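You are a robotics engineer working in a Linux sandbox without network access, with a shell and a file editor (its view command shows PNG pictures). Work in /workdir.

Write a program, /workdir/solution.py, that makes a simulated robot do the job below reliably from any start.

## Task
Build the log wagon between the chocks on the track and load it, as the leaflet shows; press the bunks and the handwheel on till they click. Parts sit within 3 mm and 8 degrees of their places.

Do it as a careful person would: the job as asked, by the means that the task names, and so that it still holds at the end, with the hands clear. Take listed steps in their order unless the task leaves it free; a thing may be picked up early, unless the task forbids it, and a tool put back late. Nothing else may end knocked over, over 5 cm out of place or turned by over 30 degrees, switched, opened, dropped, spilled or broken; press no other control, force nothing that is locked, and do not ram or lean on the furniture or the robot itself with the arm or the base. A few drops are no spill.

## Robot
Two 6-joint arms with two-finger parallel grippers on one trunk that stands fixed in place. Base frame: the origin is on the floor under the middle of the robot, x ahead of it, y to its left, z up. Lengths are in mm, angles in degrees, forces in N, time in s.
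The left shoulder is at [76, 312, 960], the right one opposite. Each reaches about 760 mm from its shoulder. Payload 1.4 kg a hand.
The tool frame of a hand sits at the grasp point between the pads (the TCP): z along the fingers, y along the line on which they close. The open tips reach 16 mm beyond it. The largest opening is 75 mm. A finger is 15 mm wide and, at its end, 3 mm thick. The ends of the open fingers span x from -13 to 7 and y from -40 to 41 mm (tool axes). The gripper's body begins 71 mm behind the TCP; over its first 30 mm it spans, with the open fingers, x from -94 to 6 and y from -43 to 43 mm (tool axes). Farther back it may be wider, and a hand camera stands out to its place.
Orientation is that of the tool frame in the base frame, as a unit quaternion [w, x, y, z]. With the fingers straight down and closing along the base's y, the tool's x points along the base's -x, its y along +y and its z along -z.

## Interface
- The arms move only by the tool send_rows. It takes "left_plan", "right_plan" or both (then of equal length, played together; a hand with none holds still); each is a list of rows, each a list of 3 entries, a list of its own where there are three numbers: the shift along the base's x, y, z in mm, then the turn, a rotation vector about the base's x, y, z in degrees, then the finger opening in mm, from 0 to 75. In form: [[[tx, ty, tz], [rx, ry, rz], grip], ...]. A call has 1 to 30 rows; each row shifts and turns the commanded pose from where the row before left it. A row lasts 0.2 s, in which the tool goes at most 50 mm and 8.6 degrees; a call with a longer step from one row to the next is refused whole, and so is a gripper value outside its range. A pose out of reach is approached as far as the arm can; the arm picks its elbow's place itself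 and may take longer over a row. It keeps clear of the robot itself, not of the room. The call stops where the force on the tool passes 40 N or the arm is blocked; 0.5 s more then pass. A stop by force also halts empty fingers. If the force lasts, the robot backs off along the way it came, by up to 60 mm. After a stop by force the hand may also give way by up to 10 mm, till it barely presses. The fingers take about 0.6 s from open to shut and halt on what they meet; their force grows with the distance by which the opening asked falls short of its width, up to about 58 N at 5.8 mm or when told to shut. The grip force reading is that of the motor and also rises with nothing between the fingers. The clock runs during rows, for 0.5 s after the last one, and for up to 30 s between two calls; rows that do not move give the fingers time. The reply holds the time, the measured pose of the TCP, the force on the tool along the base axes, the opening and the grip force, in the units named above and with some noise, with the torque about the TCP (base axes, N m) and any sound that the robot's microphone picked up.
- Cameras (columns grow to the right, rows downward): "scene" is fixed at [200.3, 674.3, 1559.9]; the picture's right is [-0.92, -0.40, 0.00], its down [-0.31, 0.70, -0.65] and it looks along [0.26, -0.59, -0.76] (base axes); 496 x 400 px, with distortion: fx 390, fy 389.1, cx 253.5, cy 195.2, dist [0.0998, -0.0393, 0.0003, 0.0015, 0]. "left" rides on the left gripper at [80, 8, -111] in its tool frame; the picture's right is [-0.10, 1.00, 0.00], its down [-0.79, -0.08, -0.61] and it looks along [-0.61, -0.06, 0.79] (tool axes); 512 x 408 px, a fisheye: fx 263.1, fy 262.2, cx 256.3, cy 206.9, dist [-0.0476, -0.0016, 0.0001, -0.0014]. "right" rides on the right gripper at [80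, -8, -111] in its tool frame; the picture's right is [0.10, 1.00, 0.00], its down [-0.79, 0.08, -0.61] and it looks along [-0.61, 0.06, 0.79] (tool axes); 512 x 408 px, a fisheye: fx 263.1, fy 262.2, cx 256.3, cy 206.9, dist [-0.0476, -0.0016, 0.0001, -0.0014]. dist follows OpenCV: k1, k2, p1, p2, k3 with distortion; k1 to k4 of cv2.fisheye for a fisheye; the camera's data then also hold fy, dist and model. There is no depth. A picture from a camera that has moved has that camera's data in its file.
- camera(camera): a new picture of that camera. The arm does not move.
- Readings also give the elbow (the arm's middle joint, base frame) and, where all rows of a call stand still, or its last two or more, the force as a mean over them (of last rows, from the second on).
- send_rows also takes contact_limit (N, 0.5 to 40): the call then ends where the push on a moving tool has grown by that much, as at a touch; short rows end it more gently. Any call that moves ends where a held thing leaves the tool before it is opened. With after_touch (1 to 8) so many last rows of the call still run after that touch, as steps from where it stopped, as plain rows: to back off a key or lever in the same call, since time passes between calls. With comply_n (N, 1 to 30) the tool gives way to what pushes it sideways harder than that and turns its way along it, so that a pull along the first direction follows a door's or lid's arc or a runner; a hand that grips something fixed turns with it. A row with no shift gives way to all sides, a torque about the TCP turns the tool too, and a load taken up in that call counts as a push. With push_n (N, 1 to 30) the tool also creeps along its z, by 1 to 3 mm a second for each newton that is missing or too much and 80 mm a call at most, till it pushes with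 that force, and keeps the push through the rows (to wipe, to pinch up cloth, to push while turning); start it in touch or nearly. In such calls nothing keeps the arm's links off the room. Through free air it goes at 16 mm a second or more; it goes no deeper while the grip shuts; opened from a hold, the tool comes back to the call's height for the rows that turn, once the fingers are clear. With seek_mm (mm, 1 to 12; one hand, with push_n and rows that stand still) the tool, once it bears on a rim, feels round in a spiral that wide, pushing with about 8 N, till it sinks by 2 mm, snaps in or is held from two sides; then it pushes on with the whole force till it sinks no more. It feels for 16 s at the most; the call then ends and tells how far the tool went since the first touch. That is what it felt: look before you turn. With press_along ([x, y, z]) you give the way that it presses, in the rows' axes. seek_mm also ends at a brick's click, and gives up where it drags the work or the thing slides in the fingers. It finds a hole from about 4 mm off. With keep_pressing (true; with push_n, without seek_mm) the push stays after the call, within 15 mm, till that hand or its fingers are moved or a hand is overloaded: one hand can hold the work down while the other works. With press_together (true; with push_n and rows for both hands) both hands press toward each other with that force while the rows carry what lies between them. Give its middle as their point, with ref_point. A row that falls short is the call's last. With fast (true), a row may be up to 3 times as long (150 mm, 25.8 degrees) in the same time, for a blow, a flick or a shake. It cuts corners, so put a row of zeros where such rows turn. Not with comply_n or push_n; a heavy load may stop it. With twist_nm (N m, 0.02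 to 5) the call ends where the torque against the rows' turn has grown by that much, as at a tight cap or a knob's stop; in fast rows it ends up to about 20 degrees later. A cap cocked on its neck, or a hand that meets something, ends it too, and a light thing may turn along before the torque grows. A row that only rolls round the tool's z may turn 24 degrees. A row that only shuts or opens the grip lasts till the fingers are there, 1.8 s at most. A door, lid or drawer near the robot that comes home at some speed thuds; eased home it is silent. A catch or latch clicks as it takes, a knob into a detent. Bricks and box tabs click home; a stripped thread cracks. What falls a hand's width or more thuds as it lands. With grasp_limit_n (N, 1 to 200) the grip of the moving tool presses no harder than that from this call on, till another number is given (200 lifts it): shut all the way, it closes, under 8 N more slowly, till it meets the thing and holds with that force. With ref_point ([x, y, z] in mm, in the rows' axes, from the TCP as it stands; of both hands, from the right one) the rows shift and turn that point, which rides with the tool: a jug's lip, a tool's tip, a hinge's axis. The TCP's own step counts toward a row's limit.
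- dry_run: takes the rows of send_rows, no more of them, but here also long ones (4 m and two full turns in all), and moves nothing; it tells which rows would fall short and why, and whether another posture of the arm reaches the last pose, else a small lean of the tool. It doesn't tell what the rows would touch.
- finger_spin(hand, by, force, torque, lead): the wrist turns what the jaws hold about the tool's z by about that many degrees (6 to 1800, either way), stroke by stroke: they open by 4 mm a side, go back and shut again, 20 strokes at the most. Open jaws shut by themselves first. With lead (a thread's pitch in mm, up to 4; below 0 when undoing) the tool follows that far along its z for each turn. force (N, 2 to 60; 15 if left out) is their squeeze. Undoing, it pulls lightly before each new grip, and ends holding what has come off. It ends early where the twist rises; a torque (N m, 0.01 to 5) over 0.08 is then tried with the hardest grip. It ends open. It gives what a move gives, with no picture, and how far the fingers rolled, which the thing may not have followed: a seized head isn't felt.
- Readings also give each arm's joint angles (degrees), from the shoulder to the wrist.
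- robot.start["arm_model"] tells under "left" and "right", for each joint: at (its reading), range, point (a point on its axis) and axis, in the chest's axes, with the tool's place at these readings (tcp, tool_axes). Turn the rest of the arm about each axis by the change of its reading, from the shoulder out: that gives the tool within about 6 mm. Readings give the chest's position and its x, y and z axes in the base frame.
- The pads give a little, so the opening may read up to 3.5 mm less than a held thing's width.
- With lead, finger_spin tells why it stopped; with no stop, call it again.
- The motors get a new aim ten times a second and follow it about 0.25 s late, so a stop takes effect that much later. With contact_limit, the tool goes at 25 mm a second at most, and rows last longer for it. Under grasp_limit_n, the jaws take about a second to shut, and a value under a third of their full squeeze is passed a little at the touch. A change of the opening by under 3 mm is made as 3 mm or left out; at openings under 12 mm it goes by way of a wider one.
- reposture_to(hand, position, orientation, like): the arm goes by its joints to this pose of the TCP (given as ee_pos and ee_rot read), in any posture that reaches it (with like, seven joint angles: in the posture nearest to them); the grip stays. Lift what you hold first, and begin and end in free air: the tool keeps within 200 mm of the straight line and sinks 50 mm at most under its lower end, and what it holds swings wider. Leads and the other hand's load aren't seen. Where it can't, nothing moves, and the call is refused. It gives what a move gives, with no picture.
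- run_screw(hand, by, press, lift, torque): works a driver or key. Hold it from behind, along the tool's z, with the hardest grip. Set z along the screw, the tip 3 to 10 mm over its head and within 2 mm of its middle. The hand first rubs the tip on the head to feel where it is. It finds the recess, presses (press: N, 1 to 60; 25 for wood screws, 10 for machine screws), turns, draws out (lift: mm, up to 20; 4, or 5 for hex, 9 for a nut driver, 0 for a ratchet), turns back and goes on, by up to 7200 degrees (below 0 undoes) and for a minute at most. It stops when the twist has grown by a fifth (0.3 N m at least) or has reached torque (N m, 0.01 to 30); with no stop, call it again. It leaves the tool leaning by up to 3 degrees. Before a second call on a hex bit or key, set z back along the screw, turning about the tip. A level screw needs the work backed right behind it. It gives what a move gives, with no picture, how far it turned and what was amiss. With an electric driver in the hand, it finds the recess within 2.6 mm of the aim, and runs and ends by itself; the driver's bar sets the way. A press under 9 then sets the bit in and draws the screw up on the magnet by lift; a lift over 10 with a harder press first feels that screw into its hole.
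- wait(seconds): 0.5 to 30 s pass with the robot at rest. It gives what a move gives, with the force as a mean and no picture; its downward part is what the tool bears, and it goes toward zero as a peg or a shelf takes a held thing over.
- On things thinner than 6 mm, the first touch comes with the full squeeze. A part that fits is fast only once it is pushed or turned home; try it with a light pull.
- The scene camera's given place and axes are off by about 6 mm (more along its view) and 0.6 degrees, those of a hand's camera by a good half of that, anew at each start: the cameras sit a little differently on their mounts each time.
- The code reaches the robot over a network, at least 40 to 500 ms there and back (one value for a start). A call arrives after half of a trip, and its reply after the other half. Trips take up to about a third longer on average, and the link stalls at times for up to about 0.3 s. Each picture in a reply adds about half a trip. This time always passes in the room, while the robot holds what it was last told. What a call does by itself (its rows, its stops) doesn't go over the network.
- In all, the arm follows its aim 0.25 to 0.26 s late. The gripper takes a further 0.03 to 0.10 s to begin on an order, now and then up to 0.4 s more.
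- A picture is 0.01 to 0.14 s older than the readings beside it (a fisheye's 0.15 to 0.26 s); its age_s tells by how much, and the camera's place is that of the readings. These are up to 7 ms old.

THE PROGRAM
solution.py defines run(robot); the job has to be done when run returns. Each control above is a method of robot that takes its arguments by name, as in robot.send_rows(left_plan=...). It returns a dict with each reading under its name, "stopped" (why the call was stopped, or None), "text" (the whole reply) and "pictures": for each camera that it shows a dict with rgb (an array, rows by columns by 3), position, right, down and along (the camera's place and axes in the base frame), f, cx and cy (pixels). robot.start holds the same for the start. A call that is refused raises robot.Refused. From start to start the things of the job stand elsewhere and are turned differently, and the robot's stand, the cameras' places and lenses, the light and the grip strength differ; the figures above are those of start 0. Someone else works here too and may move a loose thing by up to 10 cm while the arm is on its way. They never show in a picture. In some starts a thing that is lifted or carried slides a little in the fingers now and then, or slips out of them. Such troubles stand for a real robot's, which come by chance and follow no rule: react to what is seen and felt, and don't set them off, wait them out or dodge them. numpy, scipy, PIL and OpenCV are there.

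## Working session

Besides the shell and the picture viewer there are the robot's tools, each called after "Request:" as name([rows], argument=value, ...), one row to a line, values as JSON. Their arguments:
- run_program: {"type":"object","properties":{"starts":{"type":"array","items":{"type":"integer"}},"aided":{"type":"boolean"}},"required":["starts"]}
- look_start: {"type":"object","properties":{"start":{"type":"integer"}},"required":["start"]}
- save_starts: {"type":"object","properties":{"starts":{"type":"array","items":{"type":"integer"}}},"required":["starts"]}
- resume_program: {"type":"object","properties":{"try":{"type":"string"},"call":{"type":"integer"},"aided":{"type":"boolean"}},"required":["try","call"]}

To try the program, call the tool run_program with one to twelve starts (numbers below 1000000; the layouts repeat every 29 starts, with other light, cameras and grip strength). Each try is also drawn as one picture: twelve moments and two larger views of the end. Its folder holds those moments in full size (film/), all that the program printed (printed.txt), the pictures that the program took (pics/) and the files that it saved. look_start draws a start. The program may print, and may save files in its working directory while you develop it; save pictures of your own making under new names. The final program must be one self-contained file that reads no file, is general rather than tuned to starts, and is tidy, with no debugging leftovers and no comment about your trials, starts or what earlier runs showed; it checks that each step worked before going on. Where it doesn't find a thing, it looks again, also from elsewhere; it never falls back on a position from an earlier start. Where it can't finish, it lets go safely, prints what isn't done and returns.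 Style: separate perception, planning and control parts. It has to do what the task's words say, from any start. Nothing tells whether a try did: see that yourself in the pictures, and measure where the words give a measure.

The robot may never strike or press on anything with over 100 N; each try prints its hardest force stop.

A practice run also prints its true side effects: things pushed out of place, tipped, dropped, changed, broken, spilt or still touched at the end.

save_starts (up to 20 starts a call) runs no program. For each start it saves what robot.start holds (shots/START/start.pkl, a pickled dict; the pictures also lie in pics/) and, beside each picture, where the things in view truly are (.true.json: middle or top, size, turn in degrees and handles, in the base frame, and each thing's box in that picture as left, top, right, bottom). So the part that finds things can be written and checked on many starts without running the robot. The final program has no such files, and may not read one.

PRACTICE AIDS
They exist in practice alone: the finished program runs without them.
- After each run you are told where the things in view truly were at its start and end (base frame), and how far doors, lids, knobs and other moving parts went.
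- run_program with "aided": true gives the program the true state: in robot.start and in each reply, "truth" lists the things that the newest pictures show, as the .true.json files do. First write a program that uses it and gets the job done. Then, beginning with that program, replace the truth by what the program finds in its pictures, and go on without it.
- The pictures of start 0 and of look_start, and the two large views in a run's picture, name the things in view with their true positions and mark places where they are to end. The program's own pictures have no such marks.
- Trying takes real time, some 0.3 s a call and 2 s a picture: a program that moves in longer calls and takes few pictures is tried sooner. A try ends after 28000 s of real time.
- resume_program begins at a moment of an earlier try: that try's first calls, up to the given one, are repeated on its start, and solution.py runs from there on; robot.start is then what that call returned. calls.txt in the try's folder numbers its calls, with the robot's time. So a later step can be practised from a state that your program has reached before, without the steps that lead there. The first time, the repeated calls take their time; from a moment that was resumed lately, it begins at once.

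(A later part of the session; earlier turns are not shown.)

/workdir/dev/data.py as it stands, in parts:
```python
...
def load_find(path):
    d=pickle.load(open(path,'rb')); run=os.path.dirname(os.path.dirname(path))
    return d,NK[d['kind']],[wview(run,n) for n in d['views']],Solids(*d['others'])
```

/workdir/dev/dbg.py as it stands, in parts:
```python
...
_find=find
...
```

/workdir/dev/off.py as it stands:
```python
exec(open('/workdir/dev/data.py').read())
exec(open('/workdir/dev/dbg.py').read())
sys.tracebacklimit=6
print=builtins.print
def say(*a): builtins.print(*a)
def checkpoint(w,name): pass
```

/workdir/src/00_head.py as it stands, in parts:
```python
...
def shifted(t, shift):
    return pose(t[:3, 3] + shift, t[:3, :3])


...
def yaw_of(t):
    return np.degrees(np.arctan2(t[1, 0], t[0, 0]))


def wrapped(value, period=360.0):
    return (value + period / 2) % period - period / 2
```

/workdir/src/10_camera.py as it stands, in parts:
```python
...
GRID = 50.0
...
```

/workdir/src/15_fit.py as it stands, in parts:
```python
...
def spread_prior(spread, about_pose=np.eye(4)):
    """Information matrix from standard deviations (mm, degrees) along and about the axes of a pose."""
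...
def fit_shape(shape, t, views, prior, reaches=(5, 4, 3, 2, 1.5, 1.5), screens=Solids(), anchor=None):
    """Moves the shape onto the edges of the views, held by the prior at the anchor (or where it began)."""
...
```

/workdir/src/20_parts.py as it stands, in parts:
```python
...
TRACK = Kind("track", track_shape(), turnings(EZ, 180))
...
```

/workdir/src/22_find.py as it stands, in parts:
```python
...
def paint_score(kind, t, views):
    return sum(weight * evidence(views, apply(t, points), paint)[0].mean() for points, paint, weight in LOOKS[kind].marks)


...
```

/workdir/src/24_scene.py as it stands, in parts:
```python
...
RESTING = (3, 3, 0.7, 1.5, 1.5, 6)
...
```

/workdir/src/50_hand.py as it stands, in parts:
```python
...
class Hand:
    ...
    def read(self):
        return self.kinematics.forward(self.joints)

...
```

```bash
cd /workdir && cat > /tmp/g1.py <<'E'
import sys; runs=sys.argv[1:]; sys.argv=['x']
exec(open('/workdir/dev/off.py').read())
def say(*a): pass
for r in runs:
    d,kind,views,others=load_find(sorted(glob.glob(r+'/f/*_track.pkl'))[0])
    L=[v for v in views if v.side=='left'][:3]; R=[v for v in views if v.side=='right'][:3]
    found=_find(TRACK,L,d['low'],d['high'],1,others)[0]
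    if not found: print(r,'NOT FOUND'); continue
    t=found[0]; out=[]
    for v in R:
        cells=list(itertools.product((0,-1,1),repeat=2))
        fits=[fit_shape(TRACK.shape,shifted(t,GRID*np.r_[c,0]),[v],spread_prior(RESTING)) for c in cells]
        m=np.array([f.support+0.3*paint_score(TRACK,f.pose,[v]) for f in fits]); o=np.argsort(-m)
        out.append('%s %.2f next %.2f'%(cells[o[0]],m[o[0]],m[o[1]]))
    print(r[5:],(t-d['found'][0])[:2,3].round(1),'%.1f'%wrapped(yaw_of(t)-yaw_of(d['found'][0]),180),' | '.join(out),flush=True)
E
python /tmp/g1.py runs/059_* runs/040_* 2>&1 | tail -26 | cut -c1-170
```

```text
059_start29 [-0.1 -0.3] 0.0 (0, 0) 0.68 next 0.47 | (0, 0) 0.71 next 0.52 | (0, 0) 0.71 next 0.61
runs/059_start32 NOT FOUND
059_start36 [-0.  -0.4] -0.0 (0, 0) 0.66 next 0.51 | (0, 0) 0.69 next 0.52 | (0, 0) 0.68 next 0.57
059_start37 [ 0.1 -0.4] 0.0 (0, 0) 0.71 next 0.46 | (0, 0) 0.74 next 0.56 | (0, 0) 0.75 next 0.58
059_start38 [ 0.  -0.4] 0.1 (0, 0) 0.78 next 0.54 | (0, 0) 0.81 next 0.56 | (0, 0) 0.73 next 0.58
059_start39 [ 0.7 -0.2] -0.2 (0, 0) 0.68 next 0.45 | (0, 0) 0.68 next 0.54 | (0, 0) 0.70 next 0.59
runs/059_start40 NOT FOUND
059_start41 [-0.1 -0.3] 0.0 (0, 0) 0.76 next 0.57 | (0, 0) 0.79 next 0.52 | (0, 0) 0.72 next 0.59
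059_start43 [-0.   0.1] -0.0 (0, 0) 0.68 next 0.55 | (0, 0) 0.73 next 0.53 | (0, 0) 0.70 next 0.65
059_start44 [-0.1 -0.1] 0.0 (0, 0) 0.73 next 0.58 | (0, 0) 0.78 next 0.55 | (0, 0) 0.65 next 0.54
059_start53 [-0.1 -0.5] 0.1 (0, 0) 0.68 next 0.52 | (0, 0) 0.69 next 0.53 | (0, 0) 0.68 next 0.55
059_start55 [50.3 -0.8] 0.0 (-1, 0) 0.91 next 0.67 | (-1, 0) 0.93 next 0.62 | (-1, 0) 0.78 next 0.70
040_start0 [ 0.  -0.3] 0.0 (0, 0) 0.70 next 0.50 | (0, 0) 0.70 next 0.52 | (0, 0) 0.70 next 0.57
040_start1 [ 0.  -0.3] 0.1 (0, 0) 0.79 next 0.56 | (0, 0) 0.79 next 0.55 | (0, 0) 0.72 next 0.58
040_start10 [ 0.  -0.2] -0.0 (0, 0) 0.68 next 0.47 | (0, 0) 0.70 next 0.55 | (0, 0) 0.71 next 0.58
040_start13 [ 0.1 -0.3] 0.0 (0, 0) 0.69 next 0.50 | (0, 0) 0.69 next 0.47 | (0, 0) 0.69 next 0.59
040_start2 [ 0.1 -0.1] 0.1 (0, 0) 0.78 next 0.61 | (0, 0) 0.82 next 0.60 | (0, 0) 0.66 next 0.55
040_start24 [ 0.4 -0.6] -0.0 (0, 0) 0.67 next 0.51 | (0, 0) 0.73 next 0.53 | (0, 0) 0.68 next 0.58
040_start26 [ 0.  -0.5] 0.0 (0, 0) 0.84 next 0.58 | (0, 0) 0.83 next 0.55 | (0, 0) 0.75 next 0.58
runs/040_start3 NOT FOUND
040_start4 [ 0.1 -0.3] 0.0 (0, 0) 0.83 next 0.65 | (0, 0) 0.89 next 0.65 | (0, 0) 0.74 next 0.64
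040_start5 [-0.1 -0.3] 0.0 (0, 0) 0.70 next 0.49 | (0, 0) 0.71 next 0.50 | (0, 0) 0.72 next 0.62
040_start6 [-0.   0.1] 0.0 (0, 0) 0.68 next 0.55 | (0, 0) 0.74 next 0.51 | (0, 0) 0.71 next 0.59
040_start9 [ 0.  -0.4] 0.1 (0, 0) 0.78 next 0.55 | (0, 0) 0.77 next 0.55 | (0, 0) 0.75 next 0.58
```

```bash
cd /workdir && ls src dev && wc -l src/* && df -h . | tail -1 && ls runs | tail -20
```

```text
dev:
cam0.py
cols.py
data.py
dbg.py
ef.sh
evalfind.py
ex1.py
ex10.py
ex11.py
ex12.py
ex13.py
ex14.py
ex15.py
ex2.py
ex3.py
ex4.py
ex5.py
ex6.py
ex7.py
ex8.py
ex9.py
ex_base.py
fitarm.py
gt.py
ident.py
kin0.py
lg.sh
load.py
m_finger.py
m_frame.py
m_rest.py
meas.py
mk.sh
mont.py
off.py
ov.py
pinch
poses007.pkl
reg.py
reg2.py
res.sh
servosim.py
show.py
sim.py
simall.sh
simsum.sh
sol_040.py
src_bak1
src_bak2
src_bak3
src_bak4
src_bak5
src_bak6
sub.py
surv.py
v7.py

src:
00_head.py
05_solids.py
10_camera.py
12_fingers.py
15_fit.py
16_register.py
20_parts.py
22_find.py
24_scene.py
30_arm.py
40_paths.py
42_grasps.py
43_pushes.py
44_raking.py
50_hand.py
60_worker.py
61_search.py
62_place.py
70_job.py
   101 src/00_head.py
   160 src/05_solids.py
   176 src/10_camera.py
    52 src/12_fingers.py
   158 src/15_fit.py
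    53 src/16_register.py
   279 src/20_parts.py
   257 src/22_find.py
   114 src/24_scene.py
   154 src/30_arm.py
   192 src/40_paths.py
   189 src/42_grasps.py
    64 src/43_pushes.py
    63 src/44_raking.py
   233 src/50_hand.py
   211 src/60_worker.py
   133 src/61_search.py
   171 src/62_place.py
   193 src/70_job.py
  2953 total
/dev/vda        252G   19G   63G  23% /
051_start24
052_start24
053_start24
054_start24
055_start24
056_start24
057_start24
058_start24
059_start29
059_start32
059_start36
059_start37
059_start38
059_start39
059_start40
059_start41
059_start43
059_start44
059_start53
059_start55
```

```bash
cd /workdir && cat src/61_search.py src/60_worker.py
```

```text
# ======================================================================================================
# Control: looking for things
# ======================================================================================================

SURE = 0.06


class Searcher(Worker):
    """Takes the cameras to where things may be, till it has found them."""

    KIT = {FRAME_BOARD: 1, FRAME: 1, STAKE: 4, COUPLER: 2, HANDWHEEL: 1, LOG_BOARD: 1, LOG: 3, BUNK: 2, WHEELSET: 2}
    # Where things are sought first, as corners of a region about the track's middle.
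    LEFT, RIGHT = ((-240, 130), (300, 420)), ((-240, -470), (150, -100))
    TABLE = ((-250, -520), (320, 520))

    def survey(self):
        """Finds the track, the leaflet behind it and the kit on both sides."""
        scene = self.scene
        self.glance()
        if not self.gather(TRACK, 1, np.array([(330, -150), (700, 280)])):
            raise Trouble("the track was not found")
        track = scene.of(TRACK)[0]
        track.pose = TRACK.nearest(track.pose, flat_pose(0, 0, 0, -90))
        scene.map_wall()
        if not self.gather(LEAFLET, 1, self.region(((190, -200), (290, 80)))):
            raise Trouble("the leaflet was not found")
        scene.headroom = 88
        self.scan(self.region(((-160, 0), (-140, 0))), ((0, 65),), 2)
        scene.map_mat()
        for corners, ways, kinds in ((self.LEFT, ((0, 68), (-55, 52), (55, 52)), list(self.KIT)[:5]),
                                     (self.RIGHT, ((35, 62), (-40, 60)), list(self.KIT)[5:])):
            scene.views.clear()
            self.scan(self.region(corners), ways)
            for kind in kinds:
                hints = [board.pose @ hole for board in scene.of(FRAME_BOARD) for hole in stake_holes() if kind is STAKE]
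                self.gather(kind, self.KIT[kind], self.region(corners), hints)
        scene.headroom = 0
        scene.views.clear()

    def glance(self):
        """First pictures from high up, from which each arm learns how it truly stands."""
        for hand, spots in ((self.left, ((390, 200, 0, 5), (400, 90, -15, 10), (430, 330, 10, 25))),
                            (self.right, ((390, -130, 10, 5), (400, -20, 20, 10), (420, -260, 0, 20)))):
            if hand is self.right:
                hand.calibration.share_origin(self.left.calibration)
            for x, y, yaw, lean in spots:
                self.go(hand, hand.arm.solve(pose((x, y, 900), about(EZ, yaw) @ about(EY, -lean) @ DOWN)))
                self.look([hand])
            self.park(hand)

    def region(self, corners):
        return self.scene.of(TRACK)[0].pose[:2, 3] + corners

    def scan(self, corners, ways, hands=1, distance=240, height=755):
        """Takes pictures of a region with the nearest empty hands, from each (azimuth, elevation)."""
        counts = np.maximum(np.round(np.ptp(corners, axis=0) / 200), 1)
        spots = np.array(list(itertools.product(*(low + (high - low) * (np.arange(count) + 0.5) / count
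                                                  for low, high, count in zip(*corners, counts)))))
        empty = [hand for hand in self.hands if not hand.held]
        away = np.array([np.linalg.norm(spots - hand.arm.base[:2], axis=1) for hand in empty])
        for hand, own in zip(empty, away):
            for spot in spots[(own == away.min(0)) | (own < 640) & (hands > 1)]:
                self.park(self.other(hand))
                for azimuth, elevation in ways:
                    if self.face(hand, (*spot, height), distance, elevation, (azimuth,)):
                        self.look([hand])

    def seek(self, kind, count, corners, hints=(), top=MAT_Z + 12, but=(), margin=0.0):
        """The poses of up to so many things of a kind; it looks again from elsewhere if need be."""
        found, top = [], MAT_Z if kind in LANDMARKS else top

        def find_more(hints):
            others = self.scene.solids(*but) + union(kind.shape.body.at(t) for t in found)
            more, doubtful = find(kind, list(self.scene.views), (*corners[0], MAT_Z), (*corners[1], top),
                                  count - len(found), others, hints, margin)
            found.extend(more)
            return doubtful

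        if hints:
            find_more(hints)
        for ways in (((-30, 75), (60, 45)), ((20, 50), (-70, 45)), ()):
            doubtful = find_more(()) if len(found) < count else []
            if len(found) == count or not ways:
                return found
            for spot in doubtful[:2]:
                self.scan(np.array([spot[:2]] * 2), ways, 1, 170 + min(kind.radius, 110), spot[2])
            if not doubtful or ways[0][0] > 0:
                self.scan(corners, ways[:1])

    def gather(self, kind, count, corners, hints=()):
        """Adds things of a kind to the scene; tells whether there were so many. One that has toppled needs a closer look."""
        found = [Thing(kind, t) for t in self.seek(kind, count, corners, hints)]
        for thing in found:
            thing.doubted = len(kind.rests) > 1 and thing.pose[2, 2] < 0.8
        self.scene.things += found
        return len(found) == count

    def inspect(self, thing):
        """The pose of a thing that is still about where it was, from close pictures; or None."""
        scene, kind = self.scene, thing.kind
        scene.views.clear()
        self.scan(np.array([thing.centre[:2]] * 2), ((0, 68), (-60, 45), (60, 45)), 1 + bool(thing.carrier),
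                  170 + min(kind.radius, 90), thing.centre[2])
        views = best_views(scene.views, thing.centre)
        if thing.carrier and views:
            fit = scene.follow(thing, views, LET_GO)[0]
            if fit.support > LOOKS[kind].least:
                return fit.pose
        others, low, high = scene.solids(thing), thing.centre - 40, thing.centre + 40
        for hints in ([thing.pose], ()):
            for t in find(kind, list(scene.views), (*low[:2], MAT_Z), high, 1, others, hints, SURE)[0]:
                return t
        return None

    def search(self, kind, lost=None):
        """The pose of a missing thing: round where it was last, or else anywhere on the table; or None."""
        scene, table = self.scene, self.region(self.TABLE)
        wagon = self.region(((-60, -150), (60, 150)))
        regions = [lost.centre[:2] + np.array([[-reach], [reach]]) for reach in (125, 230) if lost]
        regions += [self.region(corners) for corners in (self.LEFT, self.RIGHT, ((-240, -140), (150, 160)))]
        scene.headroom = 60
        try:
            found = lost and self.inspect(lost)
            for k, corners in enumerate(np.clip(regions, *table) if found is None else ()):
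                near = bool(lost) and k == 0
                scene.views.clear()
                self.scan(corners, ((0, 70), (-55, 50), (55, 50)) if near else ((-35, 62), (35, 62)), 1 + near, 240 + 40 * near)
                top = MAT_Z + (105 if ((corners[0] < wagon[1]) & (corners[1] > wagon[0])).all() else 30)
                for t in self.seek(kind, 1, corners, (), top, [lost] * bool(lost), SURE):
                    return t
            return found
        finally:
            scene.headroom = 0
# ======================================================================================================
# Control: looking and moving with both arms
# ======================================================================================================

class Worker:
    """Both hands, in the scene that they see."""

    def __init__(self, robot):
        self.link, self.scene = Link(robot), Scene()
        self.left, self.right = self.hands = self.link.hands = [Hand(self.link, side) for side in ("left", "right")]

    def other(self, hand):
        return self.right if hand is self.left else self.left

    def obstacles(self, hand, *but):
        return self.scene.room + self.scene.solids(hand.held, *but) + self.other(hand).solids.grown(ARMS_APART)

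    def snap(self, hand):
        """A new picture, taken at rest and placed by the mat's grid."""
        for _ in range(3):
            view = View(self.link.call("camera", camera=hand.side)["pictures"][hand.side], hand.lens, hand.opening)
            if gap(view.pose, hand.kinematics.forward(hand.motors) @ hand.nominal_mount)[0] < 4:
                break
            self.link.call("wait", seconds=0.5)
        view.read, view.screens = hand.read, self.other(hand).solids
        if hand.mount_support < 0.7 and not hand.held:
            mount, share = measure_mount(view, hand.nominal_mount)
            if share > hand.mount_support:
                hand.calibration.mount, hand.mount_support = mount, share
        view.mount = hand.calibration.mount
        self.scene.origin = register(view, *hand.calibration.expect(view.read), self.scene.origin)
        self.scene.views.append(view)
        return view

    def look(self, hands, spreads=None, expected=None):
        """Takes a picture with each hand and fits the given things anew. Gives those that should show but don't."""
        views = {hand: self.snap(hand) for hand in hands}
        shots = list(views.values())
        for hand, view in views.items():
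            if hand.held:
                hand.held.carrier, hand.held.own = view, inverse(view.mount) @ hand.held.own
        if min(view.share for view in shots) < 0.8 or not spreads:
            self.scene.adjust({}, shots)
        priors, missing = {}, []
        for thing, spread in (spreads or {}).items():
            fit, prior = self.scene.follow(thing, shots, spread, (expected or {}).get(thing, ()))
            if fit.support > LOOKS[thing.kind].least - 0.1:
                thing.pose, priors[thing] = fit.pose, prior
            elif self.scene.shows(thing, shots):
                missing.append(thing)
        self.fits = self.scene.adjust(priors, shots) if priors else {}
        for hand, view in views.items():
            hand.calibration.learn(view.read, view.pose, view.covariance)
            if hand.held:
                hand.held.carrier, hand.held.own = hand, view.mount @ hand.held.own
        return missing

    def see(self, hands, spreads, expected=None):
        """As look, but each of the things has to show."""
        missing = self.look(hands, spreads, expected)
        for thing in missing:
            thing.doubted = True
        if missing:
            raise Trouble(f"the {missing[0].kind.name} is not where it was")

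    def go(self, hand, posture):
        route = plan_path(hand.arm, hand.posture, posture, hand.opening, self.obstacles(hand), hand.load)
        if route is None:
            raise Trouble(f"no free way for the {hand.side} arm")
        hand.swing(route)

    def park(self, hand):
        posture = parked(hand.arm, self.scene.room)
        if np.abs(hand.posture - posture).max() > 6:
            self.go(hand, posture)

    def face(self, hand, target, distance, elevation, azimuths=(0,), extra=Solids(), fault=None):
        """Brings the hand's camera to see a point; tells whether it could."""
        obstacles = self.obstacles(hand)
        postures = plan_views(hand.arm, np.array(target, float), hand.opening, obstacles + extra, distance, elevation, azimuths, fault)
        postures = list(itertools.islice(postures, 8))
        for k, posture in enumerate(postures + postures[:2]):
            route = plan_path(hand.arm, hand.posture, posture, hand.opening, obstacles, roundabout=k >= len(postures))
            if route:
                hand.swing(route)
                return True
        return False

    def grasp(self, hand, thing, hold):
        """Shuts the fingers on a thing."""
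        grip, spread = inverse(thing.pose) @ hold.tool, SEATED if thing.carrier else RESTING

        def tool_at(height):
            tool = thing.pose @ grip
            return shifted(tool, way_out(tool) * height)

        hand.set_opening(hold.opening)
        self.go(hand, hand.arm.solve(tool_at(HOVER)))
        self.see([hand], {thing: spread})
        hand.line(tool_at(16), 4)
        hand.line(tool_at(5), 3)
        self.see([hand], {thing: spread})
        hand.glide(PAD, apply(tool_at(0), PAD), 1.5)
        opening = hand.set_opening(0)
        if not (hand.grips if hold.grip.rough else -4.0 < opening - hold.grip.width < 1.0):
            thing.doubted = True
            raise Trouble(f"the fingers shut to {opening:.0f} mm on the {thing.kind.name}")
        aside = apply(inverse(hand.tool) @ tool_at(0), PAD)[1]
        thing.pose = shifted(thing.pose, -aside * hand.tool[:3, 1])

    def take(self, hand, thing, hold):
        """Grasps a thing and lifts it clear."""
        self.grasp(hand, thing, hold)
        if not hold.grip.rough:
            self.look([hand], {thing: GRASPED})
        thing.mount_on(hand)
        hand.held = thing
        hand.rise(thing.kind.depth + 16)
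        if not hold.grip.rough:
            self.see([hand], {thing: IN_HAND})

    def let_go(self, hand, opening, carrier=None):
        hand.held.mount_on(carrier)
        hand.held = None
        hand.set_opening(opening)
        hand.rise(HOVER)

    def set_down(self, hand, stage):
        """Sets the held part down on the mat."""
        part = hand.held
        hold = plan_release(hand.arm, part, hand.opening + 1.5, stage.released, self.scene.room + self.scene.solids(part))
        if hold is None:
            raise Trouble(f"the {part.kind.name} can't be set down with this grip")
        part.own = inverse(hold.tool) @ stage.released
        self.go(hand, hand.arm.solve(shifted(hold.tool, 24 * EZ)))
        self.look([hand], {part: IN_HAND})
        hand.line(shifted(stage.released, 6 * EZ) @ inverse(part.own), 3)
        self.look([hand], {part: IN_HAND})
        hand.glide(apply(part.own, part.kind.centre), apply(stage.released, part.kind.centre) + 0.3 * EZ, 1.3, 3)
        self.let_go(hand, hold.opening)
        part.pose = shifted(stage.settled, (part.centre - apply(stage.settled, part.kind.centre)) * [1, 1, 0])
        part.doubted = bool(self.look([hand], {part: RESTING})) or not np.array_equal(*stage)

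    def withdraw(self, hand):
        """Takes a hand up from what it was at when its work broke off."""
        part = hand.held
        if part and not hand.grips:
            hand.held, part.doubted = None, True
            part.mount_on(None)
            part.pose = flat_pose(*part.centre[:2], MAT_Z) @ part.kind.lying(part.pose[:3, :3])
        elif hand.grips and not part:
            hand.set_opening(hand.opening + 10)
        if hand.arm.clearance(hand.posture[None], hand.opening, self.obstacles(hand), hand.load)[0] < 10:
            hand.rise(HOVER)

    def put_away(self, hand):
        stage = plan_putting_away(hand.arm, hand.held, hand.opening + 1.5, self.scene)
        if stage is None:
            raise Trouble(f"there is no room to set the {hand.held.kind.name} down")
        self.park(self.other(hand))
        self.set_down(hand, stage)

    def touch(self, hand, touch, thing):
        """Stands the shut fingertips on a thing."""
        point, spread = apply(inverse(thing.pose) @ touch.tool, touch.tip), SEATED if thing.carrier else RESTING

        def tool_at(height):
            return shifted(touch.tool, apply(thing.pose, point) - apply(touch.tool, touch.tip) + height * EZ)

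        hand.set_opening(0)
        self.go(hand, hand.arm.solve(tool_at(18)))
        self.see([hand], {thing: spread})
        hand.line(tool_at(7), 3)
        self.look([hand], {thing: spread})
        hand.glide(touch.tip, apply(tool_at(0.5), touch.tip), 1.3)

    def press(self, hand, steadying=()):
        """Presses ever harder with what a hand grips till there is a click, and lets off again.

        Other hands, each with a point of its tool, steady the work meanwhile. The jolt of the click may stop the arm."""
        clicks, force = self.link.clicks, 0.0
        with contextlib.suppress(Trouble):
            while self.link.clicks == clicks and force < 36 and np.linalg.norm(hand.force) < 34:
                force += np.clip((35 - np.linalg.norm(hand.force)) / 2, 2, 6)
                for helper, tip in steadying:
                    helper.bear(tip, 3 + 0.6 * force)
                hand.bear(PAD, force)
        for presser, tip in ((hand, PAD), *steadying):
            presser.bear(tip, 0)

    def rake(self, hand, part):
        """Pushes a part with the stake that the hand holds, stroke by stroke, till it is easy to take."""
        stake, scene = hand.held, self.scene

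        def tool_for(t, height=0.0):
            return shifted(t, height * EZ) @ inverse(stake.own)

        for _ in range(20):
            others, planned = scene.solids(part, stake), part.centre
            stroke = plan_stroke(hand.arm, part, stake.own, scene.room, others)
            if stroke is None or easy_to_take(hand.arm, part, scene.room + others):
                return
            self.go(hand, hand.arm.solve(tool_for(stroke.first, 16)))
            self.see([hand], {part: RESTING, stake: IN_HAND})
            if np.linalg.norm(part.centre - planned) < 2:
                hand.line(tool_for(stroke.first, 5), 3)
                hand.glide(apply(stake.own, RAKE_TIP), apply(stroke.first, RAKE_TIP), 1.5)
                hand.line(tool_for(stroke.last), 3)
                hand.rise(16)
                part.pose = shifted(part.pose, stroke.shift)
                self.see([hand], {part: PUSHED})
```

```bash
cd /workdir && cat src/62_place.py src/70_job.py
```

```text
# ======================================================================================================
# Control: putting a part in its place
# ======================================================================================================

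class Fitting:
    """Puts the part that a hand holds in a place, while the other hand watches."""

    OFFSETS = ((0, 0), (0, 0), (0.9, 0), (-0.9, 0), (0, 0.9), (0, -0.9))

    def __init__(self, worker, hand, place):
        self.worker, self.scene, self.hand, self.place = worker, worker.scene, hand, place
        self.part, self.helper, self.eyes = hand.held, worker.other(hand), [hand]
        self.depth, self.hold, self.turned, self.clicks = place.kind.depth, None, np.eye(4), worker.link.clicks

    def run(self):
        self.bring()
        for offset in self.OFFSETS:
            self.align(np.r_[offset, 0])
            if self.enter(np.r_[offset, 0]):
                break
            self.hand.line(self.tool_at(self.depth + 16), 4, learn=False)
        else:
            raise Trouble(f"the {self.place.name} does not go in")
        self.place.part, self.place.clicked = self.part, self.place.snaps and self.clicked
        self.worker.let_go(self.hand, self.hold.opening, self.place.below.part)
        seated = self.place.kind.nearest(self.place.over(), self.part.pose)
        self.worker.see(self.eyes, {self.part: LET_GO} | self.bearers(), {self.part: [seated]} | self.rockings())

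    @property
    def clicked(self):
        return self.worker.link.clicks > self.clicks

    def goal(self, height):
        return self.place.over(height) @ self.turned

    def tool_at(self, height):
        return self.goal(height) @ inverse(self.part.own)

    def bearers(self):
        """The parts under the place, with how far each may have moved."""
        return {thing: SEATED for thing in self.scene.things
                if self.place.below.part.rides_on(thing) and thing.kind not in LANDMARKS}

    def rockings(self):
        """How the frame may stand while a part bears on it beyond its wheels."""
        below, x = self.place.below, self.place.own[0, 3]
        if abs(x) <= AXLE_X or below.kind is not FRAME:
            return {}
        axle = pose((np.sign(x) * AXLE_X, 0, SEAT_Z))
        return {below.part: [below.over() @ axle @ spun(EY, np.sign(x) * angle) @ inverse(axle) for angle in (0, 1.5, 3, 4.5, 6)]}

    def see(self):
        self.worker.see(self.eyes, {self.part: IN_HAND} | self.bearers(), self.rockings())

    def bring(self):
        """Carries the part to above its place, and brings the other camera to where it sees the work."""
        hand, part, goal = self.hand, self.part, self.place.over()
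        self.hold = plan_release(hand.arm, part, hand.opening + 1.5, goal, self.scene.room + self.scene.solids(part), True)
        if self.hold is None:
            raise Trouble(f"the {self.place.name} can't be put in with this grip")
        self.turned = inverse(goal) @ self.hold.tool @ part.own
        self.worker.go(hand, hand.arm.solve(self.tool_at(self.place.entry)))
        working = union(hand.arm.solids(hand.arm.solve(self.tool_at(height)), hand.opening + 16)
                        for height in (0, self.place.entry + 12))
        point = apply(self.place.over(self.depth / 2), part.kind.centre)
        own_sight = unit(point - apply(self.hold.tool, hand.arm.mount[:3, 3]))
        screens = hand.arm.solids(hand.arm.solve(self.hold.tool), hand.opening) + self.scene.solids(part)
        screens, marks = screens.near(point, 200), apply(self.place.over(self.depth / 2), part.kind.shape.skin[:24])

        def fault(eye):
            shown, apart = 1 - screens.hides(marks, eye).mean(), 1 - (unit(point - eye) @ own_sight) ** 2
            return -3 * np.log(max(shown * apart, 0.01))

        if self.worker.face(self.helper, point, 190, 35, range(-60, 61, 20), working.grown(ARMS_APART) + part.solids, fault):
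            self.eyes.append(self.helper)
        self.see()

    def align(self, offset):
        """Brings the part to just above where it enters, by what the cameras see."""
        hand = self.hand
        for attempt in range(4):
            if attempt or self.place.entry > self.depth + 20:
                hand.line(self.tool_at(self.depth + 17), 4)
            hand.line(self.tool_at(self.depth + 8), 2.5)
            self.see()
            for height in (4.5, 1.5):
                goal = shifted(self.goal(self.depth + height), offset)
                hand.glide(self.part.own[:3, 3], goal[:3, 3])
            if np.linalg.norm((self.part.pose - goal)[:2, 3]) < 0.8 and gap(self.part.pose, goal)[1] < 1.5:
                break

    def lower(self, height, offset):
        """Lets the part down to a height, or till it is held up; gives the height at which it shows."""
        self.hand.glide(self.part.own[:3, 3], self.goal(height)[:3, 3] + offset, 0.9, 3)
        self.see()
        return self.place.miss(self.part)[0][2]

    def enter(self, offset):
        """Lets the part down into its place, all but the last bit, which it falls; tells whether it went in."""
        if self.lower(self.depth - 3.5, offset) > self.depth - 1.8:
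            return False
        return self.lower(2, np.zeros(3)) < self.depth - 2.8


class Laying(Fitting):
    """Puts in a log, which nothing but the hand brings to its place lengthwise."""

    def enter(self, offset):
        if not super().enter(offset):
            return False
        for _ in range(3):
            if abs(self.place.miss(self.part)[0][0]) < 1.0:
                break
            self.hand.line(self.tool_at(8), 3)
            self.lower(2, np.zeros(3))
        return True


class Pressing(Fitting):
    """Puts in a part and presses it on before it lets go."""

    def enter(self, offset):
        self.lower(self.depth - 4, offset)
        if not self.entered and np.linalg.norm(self.place.miss(self.part)[0][:2]) < 2.5:
            self.hand.feel_in()
            self.see()
        if self.entered and not self.clicked:
            self.hand.glide(self.part.own[:3, 3], self.goal(1)[:3, 3], 0.9, 3)
        if self.entered and not self.clicked:
            self.worker.press(self.hand)
            if not self.clicked:
                self.see()
        return self.clicked or self.place.holds(self.part)

    @property
    def entered(self):
        return self.clicked or self.place.miss(self.part)[0][2] < self.depth - 2.5


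class Snapping:
    """Grasps a part that sits loosely in its place and presses it home, while the other hand keeps the wagon from tipping.

    One that shows to be right down after three full presses is home, though its click was not heard."""

    def __init__(self, worker, place):
        self.worker, self.place, self.part, self.frame = worker, place, place.part, place.below.part
        self.hand = worker.right if place.own[0, 3] > 0 else worker.left
        self.helper = worker.other(self.hand)

    def run(self):
        worker, hand, helper, clicks = self.worker, self.hand, self.helper, self.worker.link.clicks
        self.part.pose = self.place.over(1)
        plan = plan_snapping(hand.arm, helper.arm, self.place, worker.scene)
        if plan is None:
            raise Trouble(f"the hands have no room to press the {self.place.name} on")
        hold, touch = plan
        worker.park(hand)
        worker.touch(helper, touch, self.frame)
        worker.grasp(hand, self.part, hold)
        try:
            worker.press(hand, [(helper, touch.tip)])
        finally:
            self.place.clicked = worker.link.clicks > clicks
        self.place.presses += 1
        hand.set_opening(hold.opening)
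        hand.rise(HOVER)
        helper.rise(HOVER)
        worker.see([hand, helper], {self.part: SEATED if self.place.clicked else LET_GO, self.frame: SEATED})
        self.place.clicked |= self.place.presses >= 3 and self.place.miss(self.part)[0][2] < 0.7
        if not self.place.clicked:
            raise Trouble(f"the {self.place.name} did not click")
# ======================================================================================================
# Control: the job
# ======================================================================================================

FITTINGS = {BUNK: Pressing, LOG: Laying}


class Job(Searcher):
    """Fills the wagon's places one after the other, and makes good what goes wrong on the way."""

    def __init__(self, robot):
        super().__init__(robot)
        self.places, self.tried, self.bound_for, self.rack = [], [], None, None

    def build(self):
        self.survey()
        self.places = wagon_places(self.scene.of(TRACK)[0])
        self.fill()

    def fill(self):
        efforts = collections.Counter()
        while max(efforts.values(), default=0) < 16:
            place = self.next_place()
            efforts[place] += 1
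            try:
                if self.doubts():
                    self.clear_doubts()
                elif place:
                    self.work_on(place)
                elif self.review():
                    return
            except Trouble as trouble:
                print(f"{place.name if place else 'last look'}: {trouble}")
                self.break_off()

    def break_off(self):
        for hand in self.hands:
            with contextlib.suppress(Trouble):
                self.withdraw(hand)

    def finish(self):
        """Leaves the hands empty and clear of the wagon."""
        self.break_off()
        for hand in self.hands:
            with contextlib.suppress(Trouble):
                if hand.held:
                    self.put_away(hand)
                self.park(hand)

    def holder(self, thing):
        return next((hand for hand in self.hands if hand.held is thing), None)

    def in_place(self, thing):
        return any(place.part is thing and place.filled for place in self.places)

    def loose(self, kind):
        return [thing for thing in self.scene.of(kind) if not self.in_place(thing)]

    def next_place(self):
        """The first place that lacks its part. A part that has come to lie in an empty place counts as put in."""
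        for place in self.places:
            for part in self.loose(place.kind) if place.below.part and not place.filled else ():
                if place.holds(part) and not self.holder(part):
                    place.part = part
                    part.mount_on(place.below.part)
        return next((place for place in self.places if not place.done), None)

    def doubts(self):
        """The things that were not where they had been, or seem to have left their places.

        While a hand is full, only those of the wagon count."""
        busy = any(hand.held for hand in self.hands)
        return [thing for thing in self.scene.things if not self.holder(thing)
                and (thing.doubted and not busy or thing.carrier and (thing.doubted or not self.in_place(thing)))]

    def clear_doubts(self):
        for thing in self.doubts():
            place = next((place for place in self.places if place.part is thing), None)
            found = None if place and place.clicked else self.search(thing.kind, thing)
            thing.doubted = False
            if found is not None:
                thing.pose = thing.kind.nearest(found, thing.pose)
                if place and place.below.kind is TRACK and not place.filled:
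                    self.scene.take_along(place)
            if not self.in_place(thing):
                thing.mount_on(None)

    def plan(self, place):
        """The part to move next for a place, and how."""
        arms = [hand.arm for hand in self.hands]
        parts = self.loose(place.kind)
        routes = [Route(arms, part, part.kind, place.over(), self.scene, self.tried) for part in parts]
        if not any(route.can_put() for route in routes):
            raise Trouble("no hand has room to put it in")
        best, limit = None, np.inf
        for route in routes:
            transfer = route.direct(limit)
            if transfer:
                best, limit = (route.part, transfer), transfer.cost
        limit -= DETOUR
        for route in routes:
            transfer = route.staged(limit)
            if transfer:
                best, limit = (route.part, transfer), transfer.cost - 2
        rough = (Route(arms, part, as_it_lies(part), None, self.scene, self.tried) for part in parts)
        for route in itertools.chain(routes, rough) if best is None else ():
            transfer = route.nearer()
            if transfer:
                return route.part, transfer
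        return best

    def work_on(self, place):
        """Takes one step towards filling a place."""
        hand = next((hand for hand in self.hands if hand.held), None)
        bound_for, self.bound_for = self.bound_for, None
        if hand and bound_for and bound_for in (place, self.rack):
            return self.fit(hand, bound_for)
        if hand:
            part = hand.held
            self.put_away(hand)
            part.doubted = True
            return
        if place.filled:
            return Snapping(self, place).run()
        if not self.loose(place.kind):
            found = self.search(place.kind)
            if found is None:
                raise Trouble(f"no {place.kind.name} was found")
            return self.scene.things.append(Thing(place.kind, found))
        plan = self.plan(place)
        if plan:
            return self.carry_out(place, *plan)
        self.rake_nearer(place.kind)

    def rake_nearer(self, kind):
        """Borrows a stake to rake in a part that no hand can grasp where it lies."""
        for part, hand in itertools.product(self.loose(kind), self.hands):
            plan = plan_raking(hand.arm, part, [stake for stake in self.loose(STAKE) if stake is not part], self.scene)
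            if plan:
                stake, hold = plan
                self.rack = next((hole for board in self.scene.of(FRAME_BOARD) for hole in rack_places(board)
                                  if hole.holds(stake)), None)
                self.park(self.other(hand))
                self.take(hand, stake, hold)
                self.bound_for = self.rack
                return self.rake(hand, part)
        raise Trouble(f"there is no way to take a {kind.name}")

    def carry_out(self, place, part, transfer):
        hand = self.left if transfer.arm is self.left.arm else self.right
        self.park(self.other(hand))
        self.tried.append(transfer.take.tool)
        self.take(hand, part, transfer.take)
        self.tried[-1] = transfer.put.tool
        if transfer.stage:
            self.set_down(hand, transfer.stage)
            part.doubted |= transfer.take.grip.rough
        else:
            self.bound_for = place
            self.fit(hand, place)
        if transfer.stage or place.filled:
            self.tried.pop()

    def fit(self, hand, place):
        FITTINGS.get(place.kind, Fitting)(self, hand, place).run()

    def review(self):
        """Looks over both ends of the wagon; tells whether all is still in its place."""
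        frame = self.scene.of(FRAME)[0]
        for side in SIDES:
            point = apply(frame.pose, (75 * side, 0, 65))
            for hand in self.hands:
                self.park(hand)
            eyes = [hand for hand in self.hands if self.face(hand, point, 200, 42, range(-40, 41, 20))]
            parts = [part for part in self.scene.of(COUPLER, HANDWHEEL, STAKE, LOG) if np.linalg.norm(part.centre - point) < 90]
            if eyes:
                self.see(eyes, dict.fromkeys([frame, *parts], SEATED))
        return self.next_place() is None


def run(robot):
    job = Job(robot)
    try:
        job.build()
    except Trouble as trouble:
        print(trouble)
    finally:
        job.finish()
    undone = [place.name for place in job.places if not place.done]
    if job.places and not undone:
        print("The wagon is built and loaded.")
    else:
        print("Not done:", ", ".join(undone) or "the whole wagon")
```

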